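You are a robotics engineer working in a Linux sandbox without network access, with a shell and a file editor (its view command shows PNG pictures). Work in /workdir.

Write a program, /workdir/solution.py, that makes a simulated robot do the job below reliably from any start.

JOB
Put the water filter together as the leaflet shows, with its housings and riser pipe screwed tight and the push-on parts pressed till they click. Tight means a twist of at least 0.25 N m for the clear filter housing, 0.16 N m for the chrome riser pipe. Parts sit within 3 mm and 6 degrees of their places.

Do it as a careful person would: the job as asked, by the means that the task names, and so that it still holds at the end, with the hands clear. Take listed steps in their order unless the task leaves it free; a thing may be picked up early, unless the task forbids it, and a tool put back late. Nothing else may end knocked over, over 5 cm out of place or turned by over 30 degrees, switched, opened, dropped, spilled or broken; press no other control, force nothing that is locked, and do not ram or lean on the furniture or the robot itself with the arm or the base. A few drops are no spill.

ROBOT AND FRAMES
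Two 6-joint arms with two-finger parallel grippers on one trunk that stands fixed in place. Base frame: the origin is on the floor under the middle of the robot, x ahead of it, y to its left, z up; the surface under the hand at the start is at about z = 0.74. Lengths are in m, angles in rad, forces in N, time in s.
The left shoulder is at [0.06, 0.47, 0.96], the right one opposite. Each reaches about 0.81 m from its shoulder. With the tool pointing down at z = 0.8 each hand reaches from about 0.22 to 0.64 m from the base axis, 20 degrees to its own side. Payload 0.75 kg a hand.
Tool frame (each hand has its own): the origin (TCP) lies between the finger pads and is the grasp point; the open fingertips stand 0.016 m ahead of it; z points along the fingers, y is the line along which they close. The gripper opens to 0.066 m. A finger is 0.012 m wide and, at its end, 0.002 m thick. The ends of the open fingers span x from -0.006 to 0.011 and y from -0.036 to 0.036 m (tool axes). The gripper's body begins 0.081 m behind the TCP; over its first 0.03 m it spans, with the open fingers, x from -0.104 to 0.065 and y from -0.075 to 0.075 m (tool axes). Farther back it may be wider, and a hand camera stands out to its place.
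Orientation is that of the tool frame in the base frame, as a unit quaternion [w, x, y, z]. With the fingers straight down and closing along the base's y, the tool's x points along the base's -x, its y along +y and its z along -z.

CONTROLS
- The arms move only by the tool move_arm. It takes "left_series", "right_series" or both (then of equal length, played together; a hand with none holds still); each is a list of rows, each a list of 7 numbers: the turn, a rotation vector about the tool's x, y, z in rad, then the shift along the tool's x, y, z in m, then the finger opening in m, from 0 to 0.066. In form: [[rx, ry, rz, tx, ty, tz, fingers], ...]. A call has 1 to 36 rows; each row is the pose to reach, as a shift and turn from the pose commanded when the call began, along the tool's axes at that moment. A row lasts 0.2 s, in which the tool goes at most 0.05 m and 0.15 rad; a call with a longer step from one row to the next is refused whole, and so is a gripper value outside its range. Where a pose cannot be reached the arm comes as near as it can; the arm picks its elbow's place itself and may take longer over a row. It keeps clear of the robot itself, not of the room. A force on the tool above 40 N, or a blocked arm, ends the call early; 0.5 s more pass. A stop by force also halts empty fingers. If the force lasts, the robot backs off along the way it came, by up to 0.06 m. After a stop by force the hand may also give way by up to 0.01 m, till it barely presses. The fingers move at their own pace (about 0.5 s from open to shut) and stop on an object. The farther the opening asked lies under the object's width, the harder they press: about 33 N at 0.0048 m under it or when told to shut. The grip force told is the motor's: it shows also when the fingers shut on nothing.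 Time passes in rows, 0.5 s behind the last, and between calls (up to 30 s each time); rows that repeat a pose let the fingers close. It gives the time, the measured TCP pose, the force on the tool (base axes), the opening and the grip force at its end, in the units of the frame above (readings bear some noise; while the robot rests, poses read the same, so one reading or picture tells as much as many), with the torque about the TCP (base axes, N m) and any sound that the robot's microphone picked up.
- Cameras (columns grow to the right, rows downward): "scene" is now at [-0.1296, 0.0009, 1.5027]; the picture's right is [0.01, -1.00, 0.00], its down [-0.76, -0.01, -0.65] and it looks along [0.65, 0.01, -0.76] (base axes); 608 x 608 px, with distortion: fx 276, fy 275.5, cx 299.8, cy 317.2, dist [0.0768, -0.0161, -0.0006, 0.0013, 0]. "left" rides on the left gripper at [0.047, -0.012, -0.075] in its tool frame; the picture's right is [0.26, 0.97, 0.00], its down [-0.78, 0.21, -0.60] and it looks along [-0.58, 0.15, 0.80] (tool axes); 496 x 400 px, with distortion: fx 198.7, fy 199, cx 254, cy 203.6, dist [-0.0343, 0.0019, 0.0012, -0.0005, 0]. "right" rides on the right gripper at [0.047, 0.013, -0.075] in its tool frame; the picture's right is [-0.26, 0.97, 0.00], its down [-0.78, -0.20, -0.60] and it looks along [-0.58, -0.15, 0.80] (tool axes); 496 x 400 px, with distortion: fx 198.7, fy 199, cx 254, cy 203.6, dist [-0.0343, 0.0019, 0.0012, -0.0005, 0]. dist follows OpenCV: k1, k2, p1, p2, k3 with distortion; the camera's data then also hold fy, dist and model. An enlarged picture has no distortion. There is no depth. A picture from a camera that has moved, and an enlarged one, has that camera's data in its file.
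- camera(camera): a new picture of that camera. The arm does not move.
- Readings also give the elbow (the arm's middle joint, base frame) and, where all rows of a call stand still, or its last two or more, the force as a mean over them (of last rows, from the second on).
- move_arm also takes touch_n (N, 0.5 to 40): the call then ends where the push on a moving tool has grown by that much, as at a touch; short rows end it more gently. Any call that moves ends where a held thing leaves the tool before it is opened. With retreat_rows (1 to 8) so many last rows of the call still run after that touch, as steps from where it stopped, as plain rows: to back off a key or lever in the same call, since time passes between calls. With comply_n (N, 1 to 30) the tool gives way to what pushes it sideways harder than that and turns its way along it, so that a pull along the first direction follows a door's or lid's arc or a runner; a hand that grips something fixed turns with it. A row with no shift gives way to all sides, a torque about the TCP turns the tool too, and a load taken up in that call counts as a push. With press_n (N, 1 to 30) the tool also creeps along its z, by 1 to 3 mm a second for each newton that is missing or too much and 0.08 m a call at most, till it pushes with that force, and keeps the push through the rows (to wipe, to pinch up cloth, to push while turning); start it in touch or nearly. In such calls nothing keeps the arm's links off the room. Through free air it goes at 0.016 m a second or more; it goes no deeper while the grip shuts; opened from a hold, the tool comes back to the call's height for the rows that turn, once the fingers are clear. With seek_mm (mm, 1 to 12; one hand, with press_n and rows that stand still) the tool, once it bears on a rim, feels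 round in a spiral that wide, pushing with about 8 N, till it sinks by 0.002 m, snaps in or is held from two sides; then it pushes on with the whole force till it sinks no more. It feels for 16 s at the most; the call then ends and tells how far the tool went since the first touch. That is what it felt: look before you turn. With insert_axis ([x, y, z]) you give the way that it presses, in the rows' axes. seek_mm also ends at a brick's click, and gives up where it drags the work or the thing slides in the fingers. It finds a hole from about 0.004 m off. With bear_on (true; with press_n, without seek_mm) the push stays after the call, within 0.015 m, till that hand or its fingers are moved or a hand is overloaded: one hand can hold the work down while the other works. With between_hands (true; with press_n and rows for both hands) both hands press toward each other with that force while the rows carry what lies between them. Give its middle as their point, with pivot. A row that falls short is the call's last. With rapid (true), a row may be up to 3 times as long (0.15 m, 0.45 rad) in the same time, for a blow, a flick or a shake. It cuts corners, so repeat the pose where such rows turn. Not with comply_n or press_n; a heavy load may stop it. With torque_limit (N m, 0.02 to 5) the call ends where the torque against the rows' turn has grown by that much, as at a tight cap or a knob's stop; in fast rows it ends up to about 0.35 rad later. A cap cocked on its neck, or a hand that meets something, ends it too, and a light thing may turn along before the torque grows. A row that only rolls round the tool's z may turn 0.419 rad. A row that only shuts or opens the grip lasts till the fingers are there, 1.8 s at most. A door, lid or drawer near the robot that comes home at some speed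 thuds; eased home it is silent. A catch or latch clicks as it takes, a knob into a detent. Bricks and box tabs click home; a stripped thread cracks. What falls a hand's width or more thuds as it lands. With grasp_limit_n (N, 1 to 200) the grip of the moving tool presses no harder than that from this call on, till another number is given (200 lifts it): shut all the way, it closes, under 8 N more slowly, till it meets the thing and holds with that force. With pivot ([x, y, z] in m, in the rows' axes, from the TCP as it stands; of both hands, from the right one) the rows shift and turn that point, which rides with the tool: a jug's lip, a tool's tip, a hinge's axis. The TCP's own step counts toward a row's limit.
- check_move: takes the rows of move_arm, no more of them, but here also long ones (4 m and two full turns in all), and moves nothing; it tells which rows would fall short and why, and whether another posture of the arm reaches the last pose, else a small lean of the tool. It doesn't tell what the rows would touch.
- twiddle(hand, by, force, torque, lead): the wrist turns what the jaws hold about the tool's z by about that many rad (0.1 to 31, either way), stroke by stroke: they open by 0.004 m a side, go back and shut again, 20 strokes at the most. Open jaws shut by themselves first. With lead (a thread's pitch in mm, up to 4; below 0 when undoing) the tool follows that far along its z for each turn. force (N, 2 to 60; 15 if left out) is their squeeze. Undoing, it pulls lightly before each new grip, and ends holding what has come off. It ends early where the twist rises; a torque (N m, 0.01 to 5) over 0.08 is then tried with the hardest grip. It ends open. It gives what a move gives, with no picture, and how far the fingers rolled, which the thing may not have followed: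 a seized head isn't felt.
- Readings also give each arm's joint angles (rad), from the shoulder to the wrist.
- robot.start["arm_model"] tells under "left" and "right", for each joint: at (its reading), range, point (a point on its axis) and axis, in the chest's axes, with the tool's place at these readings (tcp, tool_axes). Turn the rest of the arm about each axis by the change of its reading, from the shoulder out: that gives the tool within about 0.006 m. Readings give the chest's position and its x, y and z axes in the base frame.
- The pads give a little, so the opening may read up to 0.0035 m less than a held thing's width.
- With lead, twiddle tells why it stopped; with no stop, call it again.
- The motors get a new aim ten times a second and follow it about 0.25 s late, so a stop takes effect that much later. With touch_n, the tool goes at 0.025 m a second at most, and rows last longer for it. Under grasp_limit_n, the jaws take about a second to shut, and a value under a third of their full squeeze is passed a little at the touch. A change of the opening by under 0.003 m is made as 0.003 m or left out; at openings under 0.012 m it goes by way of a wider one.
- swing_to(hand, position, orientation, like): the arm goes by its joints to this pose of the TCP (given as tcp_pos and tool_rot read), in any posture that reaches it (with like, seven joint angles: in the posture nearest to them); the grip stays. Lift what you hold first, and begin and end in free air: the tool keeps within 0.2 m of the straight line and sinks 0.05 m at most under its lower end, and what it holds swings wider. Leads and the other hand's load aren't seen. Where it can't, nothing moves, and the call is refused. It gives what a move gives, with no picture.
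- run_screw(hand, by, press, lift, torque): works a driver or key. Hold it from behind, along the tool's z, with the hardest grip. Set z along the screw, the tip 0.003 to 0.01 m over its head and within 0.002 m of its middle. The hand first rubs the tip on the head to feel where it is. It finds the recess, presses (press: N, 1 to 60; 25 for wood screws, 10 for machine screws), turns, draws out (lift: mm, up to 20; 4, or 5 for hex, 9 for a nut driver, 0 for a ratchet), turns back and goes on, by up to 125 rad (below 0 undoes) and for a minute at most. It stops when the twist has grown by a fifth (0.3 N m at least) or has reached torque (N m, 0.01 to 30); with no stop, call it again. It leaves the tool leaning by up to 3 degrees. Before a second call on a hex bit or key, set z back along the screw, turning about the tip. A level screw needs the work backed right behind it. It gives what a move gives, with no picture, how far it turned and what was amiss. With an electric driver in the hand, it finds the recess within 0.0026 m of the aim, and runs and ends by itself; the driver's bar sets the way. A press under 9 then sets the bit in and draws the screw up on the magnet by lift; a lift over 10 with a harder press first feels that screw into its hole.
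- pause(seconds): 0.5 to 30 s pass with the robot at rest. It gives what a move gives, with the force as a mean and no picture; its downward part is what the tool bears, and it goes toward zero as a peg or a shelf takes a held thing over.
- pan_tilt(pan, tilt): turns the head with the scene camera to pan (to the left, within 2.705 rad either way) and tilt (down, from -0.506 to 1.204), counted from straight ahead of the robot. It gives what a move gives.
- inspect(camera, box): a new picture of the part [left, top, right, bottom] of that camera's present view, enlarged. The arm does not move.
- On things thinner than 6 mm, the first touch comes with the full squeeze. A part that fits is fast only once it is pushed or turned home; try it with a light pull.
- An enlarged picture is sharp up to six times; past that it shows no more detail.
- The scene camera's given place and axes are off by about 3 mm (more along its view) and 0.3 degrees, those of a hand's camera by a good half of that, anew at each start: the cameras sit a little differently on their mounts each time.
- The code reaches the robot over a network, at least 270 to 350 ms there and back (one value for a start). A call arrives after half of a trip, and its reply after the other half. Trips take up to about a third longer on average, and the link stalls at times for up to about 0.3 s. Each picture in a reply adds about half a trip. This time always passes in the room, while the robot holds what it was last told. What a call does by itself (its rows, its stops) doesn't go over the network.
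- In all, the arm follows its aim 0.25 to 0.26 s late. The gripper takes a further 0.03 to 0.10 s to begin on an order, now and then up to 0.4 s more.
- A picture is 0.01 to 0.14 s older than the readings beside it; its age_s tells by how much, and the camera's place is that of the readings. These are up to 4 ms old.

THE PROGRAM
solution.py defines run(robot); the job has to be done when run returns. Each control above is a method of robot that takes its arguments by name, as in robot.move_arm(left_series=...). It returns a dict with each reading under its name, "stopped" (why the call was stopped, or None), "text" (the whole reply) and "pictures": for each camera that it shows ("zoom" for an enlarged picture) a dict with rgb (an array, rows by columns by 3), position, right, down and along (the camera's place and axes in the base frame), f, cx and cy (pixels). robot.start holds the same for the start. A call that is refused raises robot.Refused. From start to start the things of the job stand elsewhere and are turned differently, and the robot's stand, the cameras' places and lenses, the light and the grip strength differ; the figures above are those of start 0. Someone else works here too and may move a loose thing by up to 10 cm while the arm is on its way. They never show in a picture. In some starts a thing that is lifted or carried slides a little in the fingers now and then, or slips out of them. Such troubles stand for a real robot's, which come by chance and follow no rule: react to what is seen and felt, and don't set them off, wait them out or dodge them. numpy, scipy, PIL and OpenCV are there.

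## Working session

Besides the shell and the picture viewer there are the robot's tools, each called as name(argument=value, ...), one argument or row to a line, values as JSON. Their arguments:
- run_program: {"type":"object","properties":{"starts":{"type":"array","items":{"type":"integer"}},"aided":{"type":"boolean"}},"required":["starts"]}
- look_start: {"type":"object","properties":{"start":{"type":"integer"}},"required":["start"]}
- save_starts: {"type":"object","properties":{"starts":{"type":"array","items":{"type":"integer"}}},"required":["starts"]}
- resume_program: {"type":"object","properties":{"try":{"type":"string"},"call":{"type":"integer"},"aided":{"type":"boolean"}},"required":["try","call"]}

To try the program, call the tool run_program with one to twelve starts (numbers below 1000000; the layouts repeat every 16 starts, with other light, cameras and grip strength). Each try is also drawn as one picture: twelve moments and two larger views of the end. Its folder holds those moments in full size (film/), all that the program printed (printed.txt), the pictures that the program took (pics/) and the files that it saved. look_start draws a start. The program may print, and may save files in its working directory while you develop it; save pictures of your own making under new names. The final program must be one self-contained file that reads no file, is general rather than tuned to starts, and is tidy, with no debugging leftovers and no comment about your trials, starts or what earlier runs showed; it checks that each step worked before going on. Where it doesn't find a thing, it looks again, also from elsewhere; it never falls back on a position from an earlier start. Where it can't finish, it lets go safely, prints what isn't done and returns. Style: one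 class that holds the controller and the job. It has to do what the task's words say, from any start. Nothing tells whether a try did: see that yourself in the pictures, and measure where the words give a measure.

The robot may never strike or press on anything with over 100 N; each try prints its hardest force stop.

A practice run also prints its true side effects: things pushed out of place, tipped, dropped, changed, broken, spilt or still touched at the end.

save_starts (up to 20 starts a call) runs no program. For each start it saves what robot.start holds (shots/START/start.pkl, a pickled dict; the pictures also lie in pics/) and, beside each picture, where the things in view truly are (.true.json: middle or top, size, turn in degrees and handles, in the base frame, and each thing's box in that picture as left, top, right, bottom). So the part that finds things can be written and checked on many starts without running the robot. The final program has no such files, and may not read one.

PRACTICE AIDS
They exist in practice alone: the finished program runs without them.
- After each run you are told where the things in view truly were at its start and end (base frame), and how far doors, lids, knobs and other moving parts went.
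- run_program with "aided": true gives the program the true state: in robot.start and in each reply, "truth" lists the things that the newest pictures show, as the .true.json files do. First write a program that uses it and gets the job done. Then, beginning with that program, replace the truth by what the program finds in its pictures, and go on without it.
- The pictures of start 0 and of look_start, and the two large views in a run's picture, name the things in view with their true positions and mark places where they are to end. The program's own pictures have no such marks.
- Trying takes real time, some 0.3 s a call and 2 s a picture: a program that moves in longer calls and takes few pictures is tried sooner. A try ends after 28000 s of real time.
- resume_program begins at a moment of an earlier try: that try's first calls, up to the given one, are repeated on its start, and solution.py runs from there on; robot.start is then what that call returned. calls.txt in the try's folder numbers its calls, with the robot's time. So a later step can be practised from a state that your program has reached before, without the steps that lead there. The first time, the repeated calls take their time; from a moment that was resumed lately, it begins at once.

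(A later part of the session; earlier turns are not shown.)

```bash
cd /workdir && cat prog/f_job.py | sed -n 420,948p
```

```text
                paints = self.paints_of(view)
                for part in missing:
                    self.find(part, view, paints)

    # ------------------------------------------------------------ planning

    def grasp_costs(self, kind, T, maps, rise=0.05, hands=HANDS):
        """For each hand, the cost of each grasp on a part at the pose T, from where it is also to rise."""
        poses, widths, _ = grasps(kind)
        return {hand: self.effort(hand, T @ poses, widths[:, None], maps, rise) for hand in hands}

    def seat_costs(self, step, maps):
        z = step.rest if step.strokes else max(step.seat, step.rest - 0.003) if step.shoulder else step.rest
        return self.grasp_costs(step.kind, self.base() @ at(step.x, 0, z), maps, step.stops[0] + 0.02 - z)

    def rests(self, part, maps, hands):
        """Ways to put a part down on free, level places within easy reach of these hands: (pose, how unsteady)."""
        places = grid(np.arange(max(self.front + 0.02, DECK[0] + 0.11), 0.7, 0.015), np.arange(-0.5, 0.5, 0.015), [0])
        places[:, 2] = maps[-2][cells(places)]
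        level = np.isclose(maps[2], TABLE) | (abs(maps[2] - TABLE - 0.008) < 0.0015)
        room = np.minimum(*[cv2.distanceTransform(np.uint8(area), cv2.DIST_L2, 5)[cells(places)] * CELL + spare
                            for area, spare in ((level, 0.015), (maps[2] < TABLE + 0.013, 0))])
        cost = np.where(room > 0.03, -2 * np.minimum(room - part.shape.radius, 0.07), np.inf)
        far = np.max([norm(places[:, :2] - SHOULDER[hand][:2]) for hand in hands], 0)
        cost += abs(far - 0.4) + 5 * over(far - 0.68) + 2 * over(self.front + 0.06 - places[:, 0])
        for _ in range(6):
            if cost.min() == np.inf:
                return
            spot = places[cost.argmin()]
            cost[norm(places - spot) < 0.06] = np.inf
            for turn, span, _ in RESTS[part.kind]:
                for T in at(*spot) @ rz(np.arange(0, max(span, 0.1), PI / 6)) @ laid(part.shape, turn):
                    points = apply(T, part.shape.hull)
                    if depth_in(maps[6], points) < 0.0015 and points[:, 0].min() > self.front - 0.005:
                        yield T, round(1 - turn[2, 2]) * (4 if part.kind == "knob" else 1)

    def plan(self, step, part, detour):
        """The best way to take a part to its seat; a detour may first put it down once or twice, to grip it anew."""
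        kind, maps = part.kind, obstacles(self.things(part))
        places, plans = self.seat_costs(step, maps), []
        flips = [np.eye(4)] + [at(z=0.08) @ rx(PI)] * (HOLDS[kind] is CARTRIDGE_HOLDS)
        for T in part.pose @ np.array(flips):
            picks = self.grasp_costs(kind, T, maps)
            plans.append(SimpleNamespace(**best_pair(kind, picks, places), start=T, rest=None))
            hands = {min(HANDS, key=lambda hand: costs[hand].min()) for costs in (picks, places)}
            if not detour or min(picks[hand].min() for hand in HANDS) == np.inf:
                continue
            rests = [(rest, unsteady, self.grasp_costs(kind, rest, maps, hands=hands))
                     for rest, unsteady in self.rests(part, maps, hands)]
            goals = places
            for _ in range(2 * bool(rests)):
                onward = []
                for rest, unsteady, there in rests:
                    first, remaining = best_pair(kind, picks, there), best_pair(kind, there, goals)["cost"] + 1 + unsteady
                    first["cost"] += remaining
                    plans.append(SimpleNamespace(**first, start=T, rest=rest))
                    onward.append({hand: there[hand] + remaining + 2 for hand in hands})
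                goals = {hand: np.min([costs[hand] for costs in onward], 0) for hand in hands}
        best = min(plans, key=lambda plan: plan.cost)
        best.step, best.part = step, part
        return best

    def next_plan(self, steps):
        """The best move for any of these steps; seats far from the hand go first, so that it needn't reach over others."""
        def order(plan):
            return plan.cost - 15 * norm(apply(self.base(), np.array([plan.step.x, 0, 0])) - SHOULDER[plan.hand])

        plans = [self.plan(step, part, False) for step in steps for part in self.loose(step.kind)]
        if not plans:
            raise RuntimeError(f"the {steps[0].kind} isn't found")
        if min(plan.cost for plan in plans) > 6:
            plans = [self.plan(step, part, True) for step in steps[:1] for part in self.loose(step.kind)] + plans
        best = min(plans, key=order)
        if best.cost == np.inf:
            raise RuntimeError(f"no grasp takes the {best.part.kind} to its seat")
        return best

    # ------------------------------------------------------------ handling

    def take(self, plan):
        """Picks the part up. Gives False if it lies too far from where the plan expects it."""
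        hand, part, arm = plan.hand, plan.part, self.arms[plan.hand]
        arm.opening = min(plan.width + PLAY, WIDE)
        self.travel(hand, self.backed(hand, plan.start @ plan.grasp))
        centre = apply(plan.start, part.shape.centre)
        views = self.screen([self.picture(camera, centre, 2 * part.shape.radius + 0.07) for camera in (hand, "scene")], part)
        views[0].play = 0.0003
        found = track(views, part.shape, plan.start, resting_prior(0.007, 0.003, 0.05, 0.1))
        if found.quality < 0.27 - 0.02 * min(len(part.missed), 3):
            part.pose, part.last, part.missed = None, centre, part.missed + [centre]
            raise RuntimeError(f"the {part.kind} isn't where it was")
        part.pose, T = found.pose, found.pose @ plan.grasp
        if norm(found.offset[3:]) > 0.012 or norm(found.offset[:3]) > 0.25:
            return False
        self.settle(hand, self.backed(hand, T, 0.03), 0.0012)
        self.close_in(hand, T)
        self.grip(hand, 0)
        grasp = inv(part.pose) @ self.tool(hand)
        grasp = grasp @ at(y=(inv(grasp) @ plan.grasp)[1, 3])
        arm.load, part.pose, part.last = SimpleNamespace(part=part, grasp=grasp, width=plan.width), None, centre
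        if self.grips(hand, plan.width):
            self.move(hand, at(z=0.04) @ self.tool(hand), 0.01)
        if not self.grips(hand, plan.width):
            raise RuntimeError(f"the {part.kind} isn't in the fingers")
        return True

    def measure_load(self, hand, views, slip):
        """Finds how the part sits in the fingers, where it may have slid by about slip. Gives its pose."""
        load, tool = self.arms[hand].load, self.tool(hand)
        T = tool @ inv(load.grasp)
        load.part.last = apply(T, load.part.shape.centre)
        if not self.grips(hand, load.width):
            raise RuntimeError(f"the {load.part.kind} has left the fingers")
        spread = np.kron(np.eye(2), tool[:3, :3])
        spread[3:, :3] = np.cross(tool[:3, :3].T, load.part.last - tool[:3, 3]).T
        spread *= np.array([0.01, 0.01, 0.01, 0.001, 0.001, 0.001]) + slip * np.array([4, 25, 4, 1, 0.25, 1])
        views, fits = self.screen(views, load.part), []
        for slid in (0, 0.012, 0.024, -0.012, 0.036):
            if abs(slid) < 0.8 * load.part.shape.radius and all(worth < 0.3 for worth, _ in fits):
                found = track(views, load.part.shape, at(z=-slid) @ T, spread @ spread.T)
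                fits.append((found.quality - 0.1 * bool(slid), found))
        worth, found = max(fits, key=lambda fit: fit[0])
        if worth < 0.22:
            raise RuntimeError(f"the {load.part.kind} can't be made out in the fingers")
        load.grasp = inv(found.pose) @ tool
        return found.pose

    def put_down(self, hand, rest):
        load = self.arms[hand].load
        self.travel(hand, at(z=0.03) @ rest @ load.grasp)
        centre = apply(at(z=0.03) @ rest, load.part.shape.centre)
        self.measure_load(hand, [self.picture(camera, centre, 0.16) for camera in (hand, "scene")], 0.004)
        self.settle(hand, at(z=0.012) @ rest @ load.grasp, 0.0015)
        self.move(hand, rest @ load.grasp, 0.004)
        self.creep(hand, -0.03)
        load.part.pose = rest
        self.let_go(hand, load.width)

    def insert(self, hand, step, spin):
        """Brings the held part over its seat, lines it up by sight and lowers it."""
        load, slip = self.arms[hand].load, 0.004

        def seat(z):
            return self.base() @ at(step.x, 0, z) @ rz(spin)

        def hover(z, tolerance, tries):
            self.settle(hand, seat(z) @ load.grasp, tolerance, tries, inv(load.grasp)[:3, 3])

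        self.look(OTHER[hand], seat(step.stops[-1])[:3, 3], 0.36, leans=(0.7, 1.0))
        self.travel(hand, seat(step.stops[0] + 0.018) @ load.grasp)
        heights = [step.stops[0] + 0.018] + [stop + 0.007 for stop in step.stops]
        for _ in range(7):
            for z in heights + heights[-1:] * 2:
                hover(z, 0.002, 2)
                views, before = self.views_of_seat(seat(z)[:3, 3], 0.2), load.grasp
                self.measure_load(hand, views, slip)
                change, slip = size_of(before @ inv(load.grasp)), 0.001
                if z == heights[-1] and norm(change[3:]) < 0.001 and norm(change[:2]) < 0.03:
                    break
                hover(z, 0.002, 2)
            hover(step.stops[-1] + 0.003, 0.0009, 5)
            if self.lower(hand, step, seat(0)):
                load.part.seat = at(step.x, 0, step.rest) @ rz(spin)
                return
            self.move(hand, at(z=0.008) @ self.tool(hand), 0.004)
            heights, slip = heights[-1:], 0.002
        raise RuntimeError(f"the {step.kind} doesn't go on its seat")

    def lower(self, hand, step, seat):
        """Lowers the held part the last bit, and presses it if it is a push fit. Gives whether it went in."""
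        grasp = self.arms[hand].load.grasp
        self.snapped = False
        self.move(hand, at(z=step.rest) @ seat @ grasp, 0.003)
        if step.kind == "ring":
            return True
        for newtons in (4, 9, 14, 19, 22) if step.shoulder else (3, 7):
            self.press(hand, at(z=step.seat if step.shoulder else step.rest) @ seat @ grasp, newtons)
            height = (self.tool(hand) @ inv(grasp))[2, 3] - TABLE - step.rest
            if self.snapped or (height < 0.0025 and not step.shoulder) or (height > 0.003 and newtons > 5):
                break
        self.relax(hand)
        self.doubt_base(0.0007)
        step.fast = self.snapped and bool(step.shoulder)
        return step.fast or height <= 0.003

    def push_home(self, step):
        """Presses a push-on part with the fingertips on its shoulder."""
        (z, width), part = step.shoulder, step.part
        maps, options = obstacles(self.things(part)), []
        for hand, lean, roll in product(HANDS, LEANS[:6], (0, PI)):
            grasp = rz(AZIMUTHS) @ hold(z + 0.003 * np.sin(lean), lean, roll, 0.016) @ at(-0.002 * np.cos(roll) * (lean > 0))
            tools = part.pose @ grasp
            cost = self.effort(hand, tools, width, maps) + 2 * lean
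            options.append((cost.min(), hand, tools[cost.argmin()]))
        cost, hand, T = min(options, key=lambda option: option[0])
        if cost == np.inf:
            raise RuntimeError(f"no hand reaches the {part.kind} to press it")
        self.arms[hand].opening, self.snapped = width + PLAY if width else 0, False
        self.travel(hand, self.backed(hand, T))
        self.views_of_seat(part.pose[:3, 3], 0.2)
        self.settle(hand, at(z=0.004) @ T @ at(z=-0.02 * bool(width)), 0.001)
        self.settle(hand, at(z=0.004) @ T, 0.001, 2)
        self.grip(hand, 0)
        self.move(hand, T, 0.002)
        for newtons in (10, 18, 24, 29, 33):
            if not self.snapped:
                self.press(hand, at(z=-0.002) @ T, newtons)
        self.relax(hand)
        self.doubt_base(0.002)
        step.fast = self.snapped
        self.grip(hand, width + PLAY if width else 0)
        self.move(hand, at(z=0.004) @ self.tool(hand), 0.004)
        self.move(hand, self.backed(hand, self.tool(hand)))

    def plan_strokes(self, part, how):
        """The best way to turn a fitted part: hand, grasp, the heading where a stroke begins, and its length."""
        maps, options = obstacles(self.things(part)), []
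        foot = at(*part.pose[:3, 3])
        for hand, lean, roll in product(HANDS, LEANS[:7], (0, PI)):
            grasp = hold(how.z, lean, roll, how.reach)
            if in_gripper(apply(inv(grasp), part.shape.hull), how.width + 0.003, 0.001 * (how.width > 0.02)).any():
                continue
            headings = bearing(foot[:3, 3] - SHOULDER[hand]) + np.arange(-27, 28) * 0.1
            tools = foot @ rz(headings) @ grasp
            costs = self.effort(hand, tools, how.width, maps)
            costs[1:][abs(np.diff(self.joints(hand, tools), axis=0)).max(1) > 0.3] = np.inf
            cost, first, last = best_stretch(costs, (3, 5, 7, 10, 14, 18, 24, 32, 44))
            options.append((cost + lean, hand, grasp, headings[last], headings[last] - headings[first]))
        cost, *best = min(options, key=lambda option: option[0])
        if cost == np.inf:
            raise RuntimeError(f"no hand has room to turn the {part.kind}")
        return best

    def twist(self, hand):
        """The clockwise torque about the vertical that the hand exerts, from the part of it along the tool."""
        along = self.tool(hand)[:3, 2]
        return (along @ self.reading[hand + "_moment"] + 0.03) / along[2]

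    def reach_round(self, part, how):
        """Puts open fingers round a fitted part. Gives the hand, its pose for each angle turned, and a stroke's length."""
        hand, grasp, start, longest = self.plan_strokes(part, how)

        def tools(turned):
            return at(*apply(self.base(), part.seat[:3, 3])) @ rz(start - turned) @ grasp

        self.arms[hand].opening = min(how.width + PLAY + 0.004, WIDE)
        self.travel(hand, self.backed(hand, tools(0)))
        self.views_of_seat(part.pose[:3, 3], 0.2)
        self.doubt_base(0.003)
        self.settle(hand, self.backed(hand, tools(0), 0.035), 0.002)
        self.move(hand, tools(0), 0.01)
        return hand, tools, longest

    def rethread(self, step):
        """Tries a threaded part with a light pull. One that has dropped past its thread comes up, and is set on anew."""
        part, how, depth = step.part, step.strokes[0], step.rest - step.seat
        part.seat[2, 3] = step.seat
        hand, tools, _ = self.reach_round(part, how)
        self.settle(hand, tools(0), 0.001, 3)
        self.grip(hand, 0)
        gripped = self.tool(hand)
        if self.grips(hand, how.width) and self.creep(hand, depth + 0.001) > 0.6 * depth:
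            self.press(hand, at(z=depth) @ gripped, 3)
            step.turned = 0
        part.seat[2, 3] = step.seat if step.turned else step.rest
        self.let_go(hand, how.width)

    def turn(self, step, how, angle):
        """Turns a fitted part clockwise, stroke by stroke, by angle or till it is tight. Gives whether it is."""
        part, peaks = step.part, [0]
        hand, tools, longest = self.reach_round(part, how)
        opening = self.arms[hand].opening
        while True:
            if len(peaks) % 4 == 0:
                self.sight(self.picture("scene", self.base()[:3, 3], 0.36))
                self.doubt_base(0.002)
            self.settle(hand, tools(0), 0.0015, 2)
            self.grip(hand, 0, how.squeeze)
            if not self.grips(hand, how.width):
                raise RuntimeError(f"the {part.kind} isn't between the fingers")
            span = min(angle, longest)
            arc = np.linspace(0, span, int(span / 0.1) + 2)
            peaks.append(0)
            for piece in np.array_split(arc[1:], len(arc) // 2 if how.tight else 1):
                self.follow(hand, self.joints(hand, at(z=-step.pitch * piece / 2 / PI) @ tools(piece)))
                peaks[-1] = max(peaks[-1], self.twist(hand) / how.tight) if how.tight else 0
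                if peaks[-1] > BEYOND_DOUBT:
                    break
            angle, step.turned = angle - piece[-1] * (peaks[-1] <= 1), step.turned + piece[-1]
            part.seat = part.seat @ rz(-piece[-1])
            part.seat[2, 3] = max(part.seat[2, 3] - step.pitch * piece[-1] / 2 / PI, step.seat)
            tight = sum(peak > BEYOND_DOUBT for peak in peaks[-6:]) == 3 or min(peaks[-7:]) > 1
            if tight or angle < 0.02:
                self.let_go(hand, how.width)
                return tight
            self.relax(hand)
            self.grip(hand, opening)
            self.follow(hand, self.joints(hand, tools(arc[arc < piece[-1]][::-1])), learn=0.3)

    def seat_of(self, step, z):
        """Where a part is on the base, if it is on its seat with its foot near the height z. Else None."""
        part = step.part
        part.seat[2, 3] = z
        for hand in (None, nearest_hand(apply(self.base(), part.seat[:3, 3]))):
            point = apply(self.base() @ part.seat, part.shape.centre / 2)
            if hand:
                self.look(hand, point, 0.2, leans=(0.6, 0.9))
            views = self.screen(self.views_of_seat(point, 0.2), part)
            found = track(views, part.shape, self.base() @ part.seat, resting_prior(0.0015, 0.003, 0.03, 0.15))
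            seat = inv(self.base()) @ found.pose
            if found.quality > 0.25 and norm(seat[:2, 3] - [step.x, 0]) < 0.0028 and seat[2, 2] > np.cos(0.09):
                return seat
        return None

    def check(self, step, z):
        seat = self.seat_of(step, z)
        if seat is None:
            raise RuntimeError(f"the {step.kind} isn't on its seat")
        return seat

    def screw(self, step):
        coarse, fine = step.strokes
        if not step.turned and self.check(step, step.rest)[2, 3] < step.rest - 0.004:
            self.rethread(step)
        if coarse.angle - step.turned > 0.3:
            self.turn(step, coarse, coarse.angle - step.turned)
        step.fast = self.turn(step, fine, fine.angle)
        if not step.fast:
            self.rethread(step)
            raise RuntimeError(f"the {step.kind} doesn't get tight")

    def secure(self, step):
        """Screws or presses a part that has been put on, and checks that it is home."""
        part = step.part
        if step.strokes and not step.fast:
            self.screw(step)
        if step.shoulder and not step.fast:
            self.check(step, step.rest)
            self.push_home(step)
        seat = self.check(step, step.seat)
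        if abs(seat[2, 3] - step.seat) > (0.004 if step.fast else 0.002):
            raise RuntimeError(f"the {part.kind} isn't home")
        if part.kind == "spout" and abs(bearing(seat[:3, 0])) > 0.1:
            print("The spout has clicked on askew, and can't be turned any more.")
        if step.strokes:
            self.built_in.append(part)
            self.assembly = shape(*self.assembly.pieces, *[moved(piece, part.seat) for piece in part.shape.pieces])
        step.done = True

    # ------------------------------------------------------------ bringing the base within reach

    def reach_cost(self, bases):
        """How hard it is to get the parts to their seats with the base at each of these poses."""
        cost = np.zeros(len(bases))
        for step in sum(self.steps, []):
            where, far = apply(bases, np.array([[step.x, 0, 0]]))[:, 0, :2], {}
            for hand in HANDS:
                way = where - SHOULDER[hand][:2]
                aside = abs(wrap(bearing(way) - bearing(where - bases[:, :2, 3])))
                far[hand] = (over(norm(way) - np.minimum(step.reach, step.behind + 0.16 * aside)) / 0.015) ** 2
            hands = [nearest_hand(part.pose[:3, 3]) for part in self.loose(step.kind)] or HANDS
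            cost += np.mean([np.minimum(far[hand], far[OTHER[hand]] + 0.6) for hand in hands], 0)
        return cost

    def plan_drag(self):
        """The first of up to three pivots about the base's ends that are worth making: end, angle, hand and grasp."""
        taken = widened(relief(self.things(BASE)), 0.008) > TABLE + 0.002
        taken[:cells(np.array([self.front + 0.005, 0]))[0]] = True
        rim = BASE.hull[(abs(BASE.hull[:, :2]) > [0.153, 0.041]).any(1)][::2]
        states, options, now = [(0, 0, self.base(), None)], [], self.reach_cost(self.base()[None])[0]
        for _ in range(3 * (now > 3)):
            following = []
            for (_, paid, T, first), end, sense in product(states, (-1, 1), (-1, 1)):
                angles = sense * 0.06 * np.arange(11)
                poses = T @ about(np.array([-end * PIVOT_X, 0, 0]), rz(angles))
                boss = apply(poses, np.array([[end * BOSS_X[2], 0, 0]]))[:, 0, :2]
                within_reach = np.max([np.cumprod(norm(boss - SHOULDER[hand][:2]) < 0.735) for hand in HANDS], 0)
                overlap = taken[cells(apply(poses, rim))].sum(1)
                possible = np.flatnonzero(within_reach * np.cumprod(overlap <= overlap[0]))[2:]
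                following += [(paid + 2.5 + 3 * abs(angle) + left, paid + 2.5 + 3 * abs(angle), U, first or (end, angle))
                              for angle, U, left in zip(angles[possible], poses[possible], self.reach_cost(poses[possible]))]
            states = sorted(following, key=lambda state: state[0])[:40]
            options += [(cost, first) for cost, _, _, first in states if cost < now]
        for first in dict.fromkeys(first for _, first in sorted(options)):
            cost, hand, grasp = self.plan_boss_grip(*first)
            if cost < np.inf:
                return (*first, hand, grasp)
        return None

    def plan_boss_grip(self, end, angle):
        """The cost, the hand and the grasp, in the base's frame, for pulling one end round by its boss."""
        maps, options = obstacles(self.things(BASE)), []
        own = widened(relief([SimpleNamespace(shape=BASE, pose=self.base())]), 0.014)
        turned = self.base() @ about(np.array([-end * PIVOT_X, 0, 0]), rz(angle))
        for hand, lean, roll in product(HANDS, (0.4, 0.6, 0.7, 0.8, 0.9, 1.0), (0, PI)):
            grasp = at(end * BOSS_X[2]) @ rz(AZIMUTHS) @ hold(0.0395, lean, roll, 0.0104)
            cost = 3 * abs(np.sin(AZIMUTHS)) + sum(self.effort(hand, T @ grasp, BOSS_WIDTH, maps) for T in (self.base(), turned))
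            cost[depth_in(own, apply(self.base() @ grasp, BODY)) > -0.006] = np.inf
            options.append((cost.min(), hand, grasp[cost.argmin()]))
        return min(options, key=lambda option: option[0])

    def drag(self, end, angle, hand, grasp):
        """Pivots the base about one end, pulling no harder than it takes."""
        pivot, boss, before = np.array([-end * PIVOT_X, 0, 0]), np.array([end * BOSS_X[2], 0, 0]), self.base()
        self.arms[hand].opening = BOSS_WIDTH + PLAY + 0.004
        self.travel(hand, self.backed(hand, before @ grasp))
        self.views_of_seat(apply(before, boss), 0.25)
        before, turned, newtons = self.base(), 0.0, 7.0
        self.settle(hand, self.backed(hand, before @ grasp, 0.025), 0.001)
        self.move(hand, before @ grasp, 0.008)
        self.grip(hand, 0)
        try:
            while abs(turned) < abs(angle) - 0.015 and newtons < 20 and self.grips(hand, BOSS_WIDTH):
                T = before @ about(pivot, rz(turned + 0.03 * np.sign(angle)))
                command = self.pushing(hand, T @ grasp, newtons * end * np.sign(angle) * T[:3, 1] + 3 * UP)
                self.drive(hand, np.linspace(self.arms[hand].command, command, 4)[1:])
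                now = bearing(end * (apply(inv(before) @ self.tool(hand) @ inv(grasp), boss) - pivot))
                newtons, turned = newtons + np.clip(1.5 - 50 * abs(now - turned), -1.5, 1.5), now
        finally:
            self.shift_base(before @ about(pivot, rz(turned)), 0.006)
            self.let_go(hand, BOSS_WIDTH + 0.004)
        self.views_of_seat(self.base()[:3, 3], 0.4)

    # ------------------------------------------------------------ the job

    def advance(self, steps):
        """Makes one move toward these steps."""
        drag = self.plan_drag() if self.drags < 9 and all(part.seat is None for part in self.parts) else None
        if drag:
            self.drags += 1
            return self.drag(*drag)
        for step in steps:
            if step.part:
                return self.secure(step)
        plan = self.next_plan(steps)
        if not self.take(plan):
            return
        if plan.rest is not None:
            return self.put_down(plan.hand, plan.rest @ rz(plan.spin))
        self.insert(plan.hand, plan.step, plan.spin)
        plan.step.part = plan.part
        self.let_go(plan.hand, plan.width)
        self.secure(plan.step)

    def free_hands(self):
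        """Puts down what is held and draws the fingers off what they grip."""
        for hand, arm in self.arms.items():
            if arm.load and self.grips(hand, arm.load.width) and not arm.halted:
                self.set_aside(hand)
            elif arm.load or arm.opening == 0:
                self.let_go(hand, max(self.reading[hand + "_opening"], arm.load.width if arm.load else 0))

    def review(self, step):
        """Counts a part that was put on as loose again, if it hasn't stayed on its seat or its thread hasn't taken."""
        part = step.part
        if step.fast or (step.strokes and 0 < step.turned < step.strokes[0].angle):
            return
        seat = self.seat_of(step, part.seat[2, 3])
        if step.turned:
            stays = seat is None or seat[2, 3] < step.rest - 0.002
        else:
            stays = seat is not None and seat[2, 3] < (step.rest if step.strokes or step.shoulder else step.seat) + 0.002
        if stays:
            return
        part.pose, part.last = None if seat is None else self.base() @ seat, apply(self.base() @ part.seat, part.shape.centre)
        part.seat, step.part, step.turned = None, None, 0

    def recover(self):
        """After a mishap: gets the hands clear and finds out where things are."""
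        self.free_hands()
        self.doubt_base(0.003)
        plan = self.survey_table()
        for step in sum(self.steps, []):
            if step.part and not step.done:
                self.review(step)
        self.survey(plan)

    def set_aside(self, hand):
        """Puts the held part down on a free place."""
        load, maps, options = self.arms[hand].load, obstacles(self.things()), []
        for rest, unsteady in self.rests(load.part, maps, [hand]):
            spun = rest @ rz(AZIMUTHS if load.part.kind != "spout" else np.zeros(1))
            cost = self.effort(hand, spun @ load.grasp, load.width, maps) + unsteady
            options.append((cost.min(), spun[cost.argmin()]))
        self.put_down(hand, min(options, key=lambda option: option[0])[1])

    def prepare(self):
        for hand in HANDS:
            self.resync(hand)
        self.survey_table()
        for hand in HANDS:
            self.calibrate(hand)
        self.survey(self.survey_table())

    def run(self):
        mishaps, ready, lost = 0, False, False
        for _ in range(MOST_MOVES):
            steps = next(([step for step in group if not step.done] for group in self.steps
                          if not all(step.done for step in group)), None)
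            if steps is None or mishaps == MOST_MISHAPS:
                break
            try:
                if not ready:
                    self.prepare()
                    ready = True
                elif lost:
                    self.recover()
                lost = False
                self.advance(steps)
            except (RuntimeError, self.robot.Refused) as mishap:
                print(f"Trying again: {mishap}.")
                mishaps, lost = mishaps + 1, True
                for hand, arm in self.arms.items():
                    arm.unlucky.append(self.tool(hand))
        self.finish()

    def finish(self):
        try:
            self.free_hands()
            for hand in HANDS:
                self.park(hand)
        except (RuntimeError, self.robot.Refused) as mishap:
            print(f"Could not get the hands clear: {mishap}.")
        undone = [step.kind for step in sum(self.steps, []) if not step.done]
        print("Not fitted: " + ", ".join(undone) + "." if undone else "The water filter is assembled.")


def run(robot):
    FilterJob(robot).run()
```

```bash
cd /workdir && ls -t tmp/e*.py | head -3 && cat $(ls -t tmp/e*.py | head -1) && sed -n 1,245p prog/a_geometry.py
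```

```text
tmp/e38.py
tmp/e37.py
tmp/e36.py
def experiment(s):
    steps = s.steps[3]; p = FilterJob.next_plan(s, steps); s.take(p); hand, step, spin = p.hand, p.step, p.spin
    load = s.arms[hand].load; res = {}; DEV.quiet = 1
    def seat(z): return s.base() @ at(step.x, 0, z) @ rz(spin)
    def hover(z, tol, tries, b=np.zeros(3)): FilterJob.settle(s, hand, at(*b) @ seat(z) @ load.grasp, tol, tries, inv(load.grasp)[:3, 3])
    def miss():
        m = ((s.tool(hand) @ inv(load.grasp)) - seat(step.rest))[:3, 3] * 1000; return np.array([m @ r, m @ np.cross(UP, r), m[2]])
    s.look(OTHER[hand], seat(step.stops[-1])[:3, 3], 0.36, leans=(0.7, 1.0)); s.travel(hand, seat(step.stops[0] + 0.018) @ load.grasp)
    r = unit((seat(0)[:3, 3] - SHOULDER[hand]) * [1, 1, 0]); z = step.stops[-1] + .007
    for n in range(48):
        m = 'ABCD'[n % 4]
        for k in range(3):
            hover(z, .002, 2); views, before = s.views_of_seat(seat(z)[:3, 3], .2), load.grasp
            s.measure_load(hand, views, .002 if k == 0 else .001); change = size_of(before @ inv(load.grasp))
            if k == 0: tilt = np.degrees(norm(change[:2]))
            if norm(change[3:]) < .001 and norm(change[:2]) < .03: break
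            hover(z, .002, 2)
        b = -r * {'A': 0, 'B': .0008, 'C': .0016, 'D': 0}[m]
        hover(step.stops[-1] + .003, .0009, 5, b); out = [miss()]
        if m == 'D':
            s.move(hand, seat(step.stops[-1] - .002) @ load.grasp, .003); out.append(miss())
            for a in range(6):
                if miss()[2] < 4.5: break
                d = .0012 * apply(rz(a * 2.4), -r); s.move(hand, at(*d) @ seat(step.stops[-1] - .005) @ load.grasp, .003); out.append(miss())
        s.move(hand, at(*b) @ seat(step.rest) @ load.grasp, .003); out.append(miss())
        if miss()[2] > 3: FilterJob.press(s, hand, at(*b) @ seat(step.seat) @ load.grasp, 4); out.append(miss())
        ok = miss()[2] < 3.5; res.setdefault(m, []).append(int(ok)); log('TRY', m, int(ok), 'prev tilt %.0f' % tilt, *out)
        s.relax(hand); s.doubt_base(.0007); s.move(hand, at(z=max(.008, .014 - miss()[2] / 1000)) @ s.tool(hand), .003)
        if s.snapped: break
    log('RES', res)
"""Assembles the water filter: rings, cartridges, housings, connector, riser, spout and knob.

Poses are 4 x 4 matrices in the robot's base frame. A part's own frame has its origin at the foot
of its axis and z up as it sits when fitted. The filter base has x from its socket to its stud.
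"""
from contextlib import suppress
from functools import lru_cache, partial
from itertools import product
from types import SimpleNamespace

import cv2
import numpy as np
from scipy.ndimage import gaussian_filter1d
from scipy.optimize import linprog
from scipy.spatial.transform import Rotation

PI = np.pi
UP = np.array([0, 0, 1.0])
TABLE = 0.74

# ---------------------------------------------------------------- poses


def spin(axis, angle):
    """Turn about the x (0), y (1) or z (2) axis, for any array of angles."""
    i, j = (axis + 1) % 3, (axis + 2) % 3
    T = np.zeros(np.shape(angle) + (4, 4)) + np.eye(4)
    T[..., i, i] = T[..., j, j] = np.cos(angle)
    T[..., j, i], T[..., i, j] = np.sin(angle), -np.sin(angle)
    return T


rx, ry, rz = (partial(spin, axis) for axis in range(3))


def at(x=0.0, y=0.0, z=0.0):
    T = np.zeros(np.broadcast(x, y, z).shape + (4, 4)) + np.eye(4)
    T[..., 0, 3], T[..., 1, 3], T[..., 2, 3] = x, y, z
    return T


def pose(R, p):
    T = at(*p)
    T[:3, :3] = Rotation.from_matrix(R).as_matrix()
    return T


def nudge(x):
    """The pose for a rotation vector and a shift."""
    T = at(*x[3:6])
    T[:3, :3] = Rotation.from_rotvec(x[:3]).as_matrix()
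    return T


def size_of(T):
    """The rotation vector and the shift of a pose."""
    return np.concatenate([Rotation.from_matrix(T[..., :3, :3]).as_rotvec(), T[..., :3, 3]], -1)


inv = np.linalg.inv


def apply(T, points):
    return points @ np.swapaxes(T[..., :3, :3], -1, -2) + (T[:3, 3] if T.ndim == 2 else T[..., None, :3, 3])


def norm(v):
    return np.linalg.norm(v, axis=-1)


def unit(v):
    return v / (norm(v)[..., None] + 1e-12)


def bearing(v):
    return np.arctan2(v[..., 1], v[..., 0])


def wrap(angle):
    return (angle + PI) % (2 * PI) - PI


def about(point, turn):
    """A turn, given in the base's axes, about a point."""
    return at(*point) @ turn @ at(*-point)


def between(A, B, step, turn=0.1):
    """Poses along the straight way from A to B, without A."""
    rotation, shift = size_of(B @ inv(A))[:3], B[:3, 3] - A[:3, 3]
    count = int(max(1, norm(shift) / step, norm(rotation) / turn)) + 1
    return np.array([about(A[:3, 3], nudge(np.r_[rotation, shift] * k / count)) @ A for k in range(1, count + 1)])


def strides(poses):
    """How many rows of a move each step from one pose to the next takes up."""
    steps = size_of(inv(poses[:-1]) @ poses[1:])
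    return np.maximum(norm(steps[:, :3]) / 0.138, norm(steps[:, 3:]) / 0.045)


def over(value):
    return np.maximum(value, 0)


def grid(*axes):
    return np.stack(np.meshgrid(*axes, indexing="ij"), -1).reshape(-1, len(axes))


def aim(heading, lean, roll=0.0):
    """Tool leaning from straight down toward heading. With roll 0 its camera is underneath."""
    return rz(heading) @ ry(PI - lean) @ rz(roll)


# ---------------------------------------------------------------- arms

HANDS = ("left", "right")
OTHER = {"left": "right", "right": "left"}
SIDE = {"left": -1, "right": 1}
SHOULDER = {"left": np.array([0.06, 0.47, 0.96]), "right": np.array([0.06, -0.47, 0.96])}
JOINT_LOW = np.array([-1.9, -1.75, 0.5, -2.95, 0.2, -2.97])
JOINT_HIGH = np.array([1.9, 1.19, 3.0, 2.95, 2.1, 2.97])
STIFFNESS = np.array([72, 255, 380, 100, 130, 10])
WIDE = 0.066


def links(hand, q):
    """Frames of the upper arm, the forearm, the wrist and the tool."""
    side = SIDE[hand]
    upper = at(*SHOULDER[hand]) @ rz(side * q[..., 0]) @ ry(q[..., 1])
    fore = upper @ at(0.06, 0, 0.3) @ ry(q[..., 2] - PI / 2)
    wrist = fore @ at(0.3) @ rx(side * q[..., 3]) @ ry(q[..., 4])
    return upper, fore, wrist, wrist @ rx(side * q[..., 5]) @ at(0.2) @ ry(PI / 2)


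def forward(hand, q):
    return links(hand, q)[3]


def inverse(hand, T):
    """Joint angles with the elbow up and the wrist bent forward; NaN beyond the arm's length."""
    side = SIDE[hand]
    wrist = T[..., :3, 3] - 0.2 * T[..., :3, 2] - SHOULDER[hand]
    upper, fore, slant = np.hypot(0.06, 0.3), 0.3, np.arctan2(0.06, 0.3)
    span = np.where(norm(wrist) < upper + fore, np.maximum(norm(wrist), 0.05), np.nan)
    shoulder = (np.arctan2(norm(wrist[..., :2]), wrist[..., 2]) - slant
                - np.arccos((upper ** 2 + span ** 2 - fore ** 2) / (2 * upper * span)))
    elbow = PI + slant - np.arccos((upper ** 2 + fore ** 2 - span ** 2) / (2 * upper * fore))
    M = ry(PI / 2 - shoulder - elbow) @ rz(-bearing(wrist)) @ T @ ry(-PI / 2)
    return np.stack([side * bearing(wrist), shoulder, elbow,
                     side * np.arctan2(M[..., 1, 0], -M[..., 2, 0]),
                     np.arccos(np.clip(M[..., 0, 0], -1, 1)),
                     side * np.arctan2(M[..., 0, 1], M[..., 0, 2])], -1)


def strain(q):
    """How awkward a posture is; infinite where the joints can't take it."""
    cost = (over(0.9 - q[..., 2]) * 4 + over(0.45 - q[..., 4]) * 5 + over(q[..., 4] - 1.8) * 3
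            + over(abs(q[..., 3]) - 1.2) * 0.6 + over(abs(q[..., 5]) - 2.6) * 2 + over(q[..., 1] - 1.05) * 6)
    return np.where(((q > JOINT_LOW) & (q < JOINT_HIGH)).all(-1), cost, np.inf)


def nearest_hand(point):
    return min(HANDS, key=lambda hand: norm(point - SHOULDER[hand]))


def skeleton(hand, q):
    """Points that lie within some centimetres of all of the forearm and the gripper."""
    _, fore, _, tool = links(hand, q)
    gripper = np.array([[0, 0, -20], [0, 0, -150], [0, 55, -85], [0, -55, -85], [-80, 0, -110], [40, 0, -80]]) / 1000
    return np.concatenate([apply(fore, grid([0, 0.1, 0.2, 0.3], [0], [0])), apply(tool, gripper)], -2)


def joint_axes(hand, q):
    upper, fore, wrist, tool = links(hand, q)
    side = SIDE[hand]
    axes = [side * UP, upper[:3, 1], fore[:3, 1], side * fore[:3, 0], wrist[:3, 1], side * wrist[:3, 0]]
    return np.array(axes), np.array([T[:3, 3] for T in (upper, upper, fore, wrist, wrist, wrist)]), tool


def jacobian(hand, q):
    """Turn and shift of the tool for each joint's turn."""
    axes, points, tool = joint_axes(hand, q)
    return np.vstack([axes.T, np.cross(axes, tool[:3, 3] - points).T])


def slack(hand, q):
    """By how much each joint's command has to lead it: against its load, and against friction."""
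    axes, points, tool = joint_axes(hand, q)
    masses = [(0.8, points[1] + 0.75 * (points[2] - points[1]), 1),
              (0.75, points[2] + 0.62 * (points[3] - points[2]), 2),
              (0.85, apply(tool, np.array([-0.01, 0, -0.115])), 5)]
    load = sum((axes * np.cross(centre - points, -9.81 * mass * UP)).sum(1) * (np.arange(6) <= last)
               for mass, centre, last in masses)
    sag = np.array([0, 4.2, 0, 0, 0, 0]) - np.array([0, 3.15, 1.7, 12, 12, 12]) * load
    friction = np.array([1.7, 7.4, 5, 4, 4.8, 2.8]) + np.array([0, 0.85, 0.6, 0, 0, 0]) * abs(load)
    return sag / 1000, friction / 1000


# The gripper's body as boxes in the tool frame (mm): x from, x to, half width in y, z from, z to.
GRIPPER = np.array([[-39, 31, 24, -100, -56], [-27, 27, 77, -98, -70], [25, 63, 25, -92, -66],
                    [-113, -35, 27, -132, -91], [-32, 32, 32, -215, -98]]) / 1000


def finger_section(z):
    """A finger's extent in x and its thickness at this place along the tool."""
    back = np.clip((0.016 - z) / 0.064, 0, 1)
    return -0.002 - 0.025 * back, 0.008 + 0.019 * back, np.minimum(0.002 + 0.0346 * back, 0.03)


def in_gripper(points, opening, margin):
    x, y, z = points[..., 0], abs(points[..., 1]), points[..., 2]
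    low, high, thick = finger_section(z)
    hit = ((z < 0.016 + margin) & (z > -0.07) & (x > low - margin) & (x < high + margin)
           & (y > opening / 2 - margin) & (y < opening / 2 + thick + margin))
    for x0, x1, half, z0, z1 in GRIPPER + 2 * margin * np.array([-1, 1, 1, -1, 1]):
        hit |= (x > x0) & (x < x1) & (y < half) & (z > z0) & (z < z1)
    return hit


def finger_points(play):
    """Points of the shut fingers and of the room that they take when opened by play."""
    points = []
    for z in np.array([16, 11, 4, -4, -13, -24, -36, -48, -60]) / 1000:
        low, high, thick = finger_section(z)
        ys = np.array([1e-6, (play / 2 + thick) / 2, play / 2 + thick])
        points.append(grid(np.linspace(low, high, 3), np.r_[ys, -ys], [z]))
    return np.concatenate(points)


def body_points():
    points = []
    for x0, x1, half, z0, z1 in GRIPPER:
        low, high = np.array([x0, -half, z0]), np.array([x1, half, z1])
        box = grid(*[np.linspace(a, b, int((b - a) / 0.028) + 2) for a, b in zip(low, high)])
        points.append(box[(np.isclose(box, low) | np.isclose(box, high)).any(1)])
    return np.concatenate(points)


PLAY = 0.012
FINGERS, BODY = finger_points(PLAY), body_points()
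FOREARM = grid(np.linspace(0.05, 0.33, 9), [-0.035, 0, 0.035], [-0.035, 0.035])


def fingers_at(width):
    return FINGERS + np.sign(FINGERS) * [0, 0.5, 0] * np.asarray(width)[..., None, None]
```

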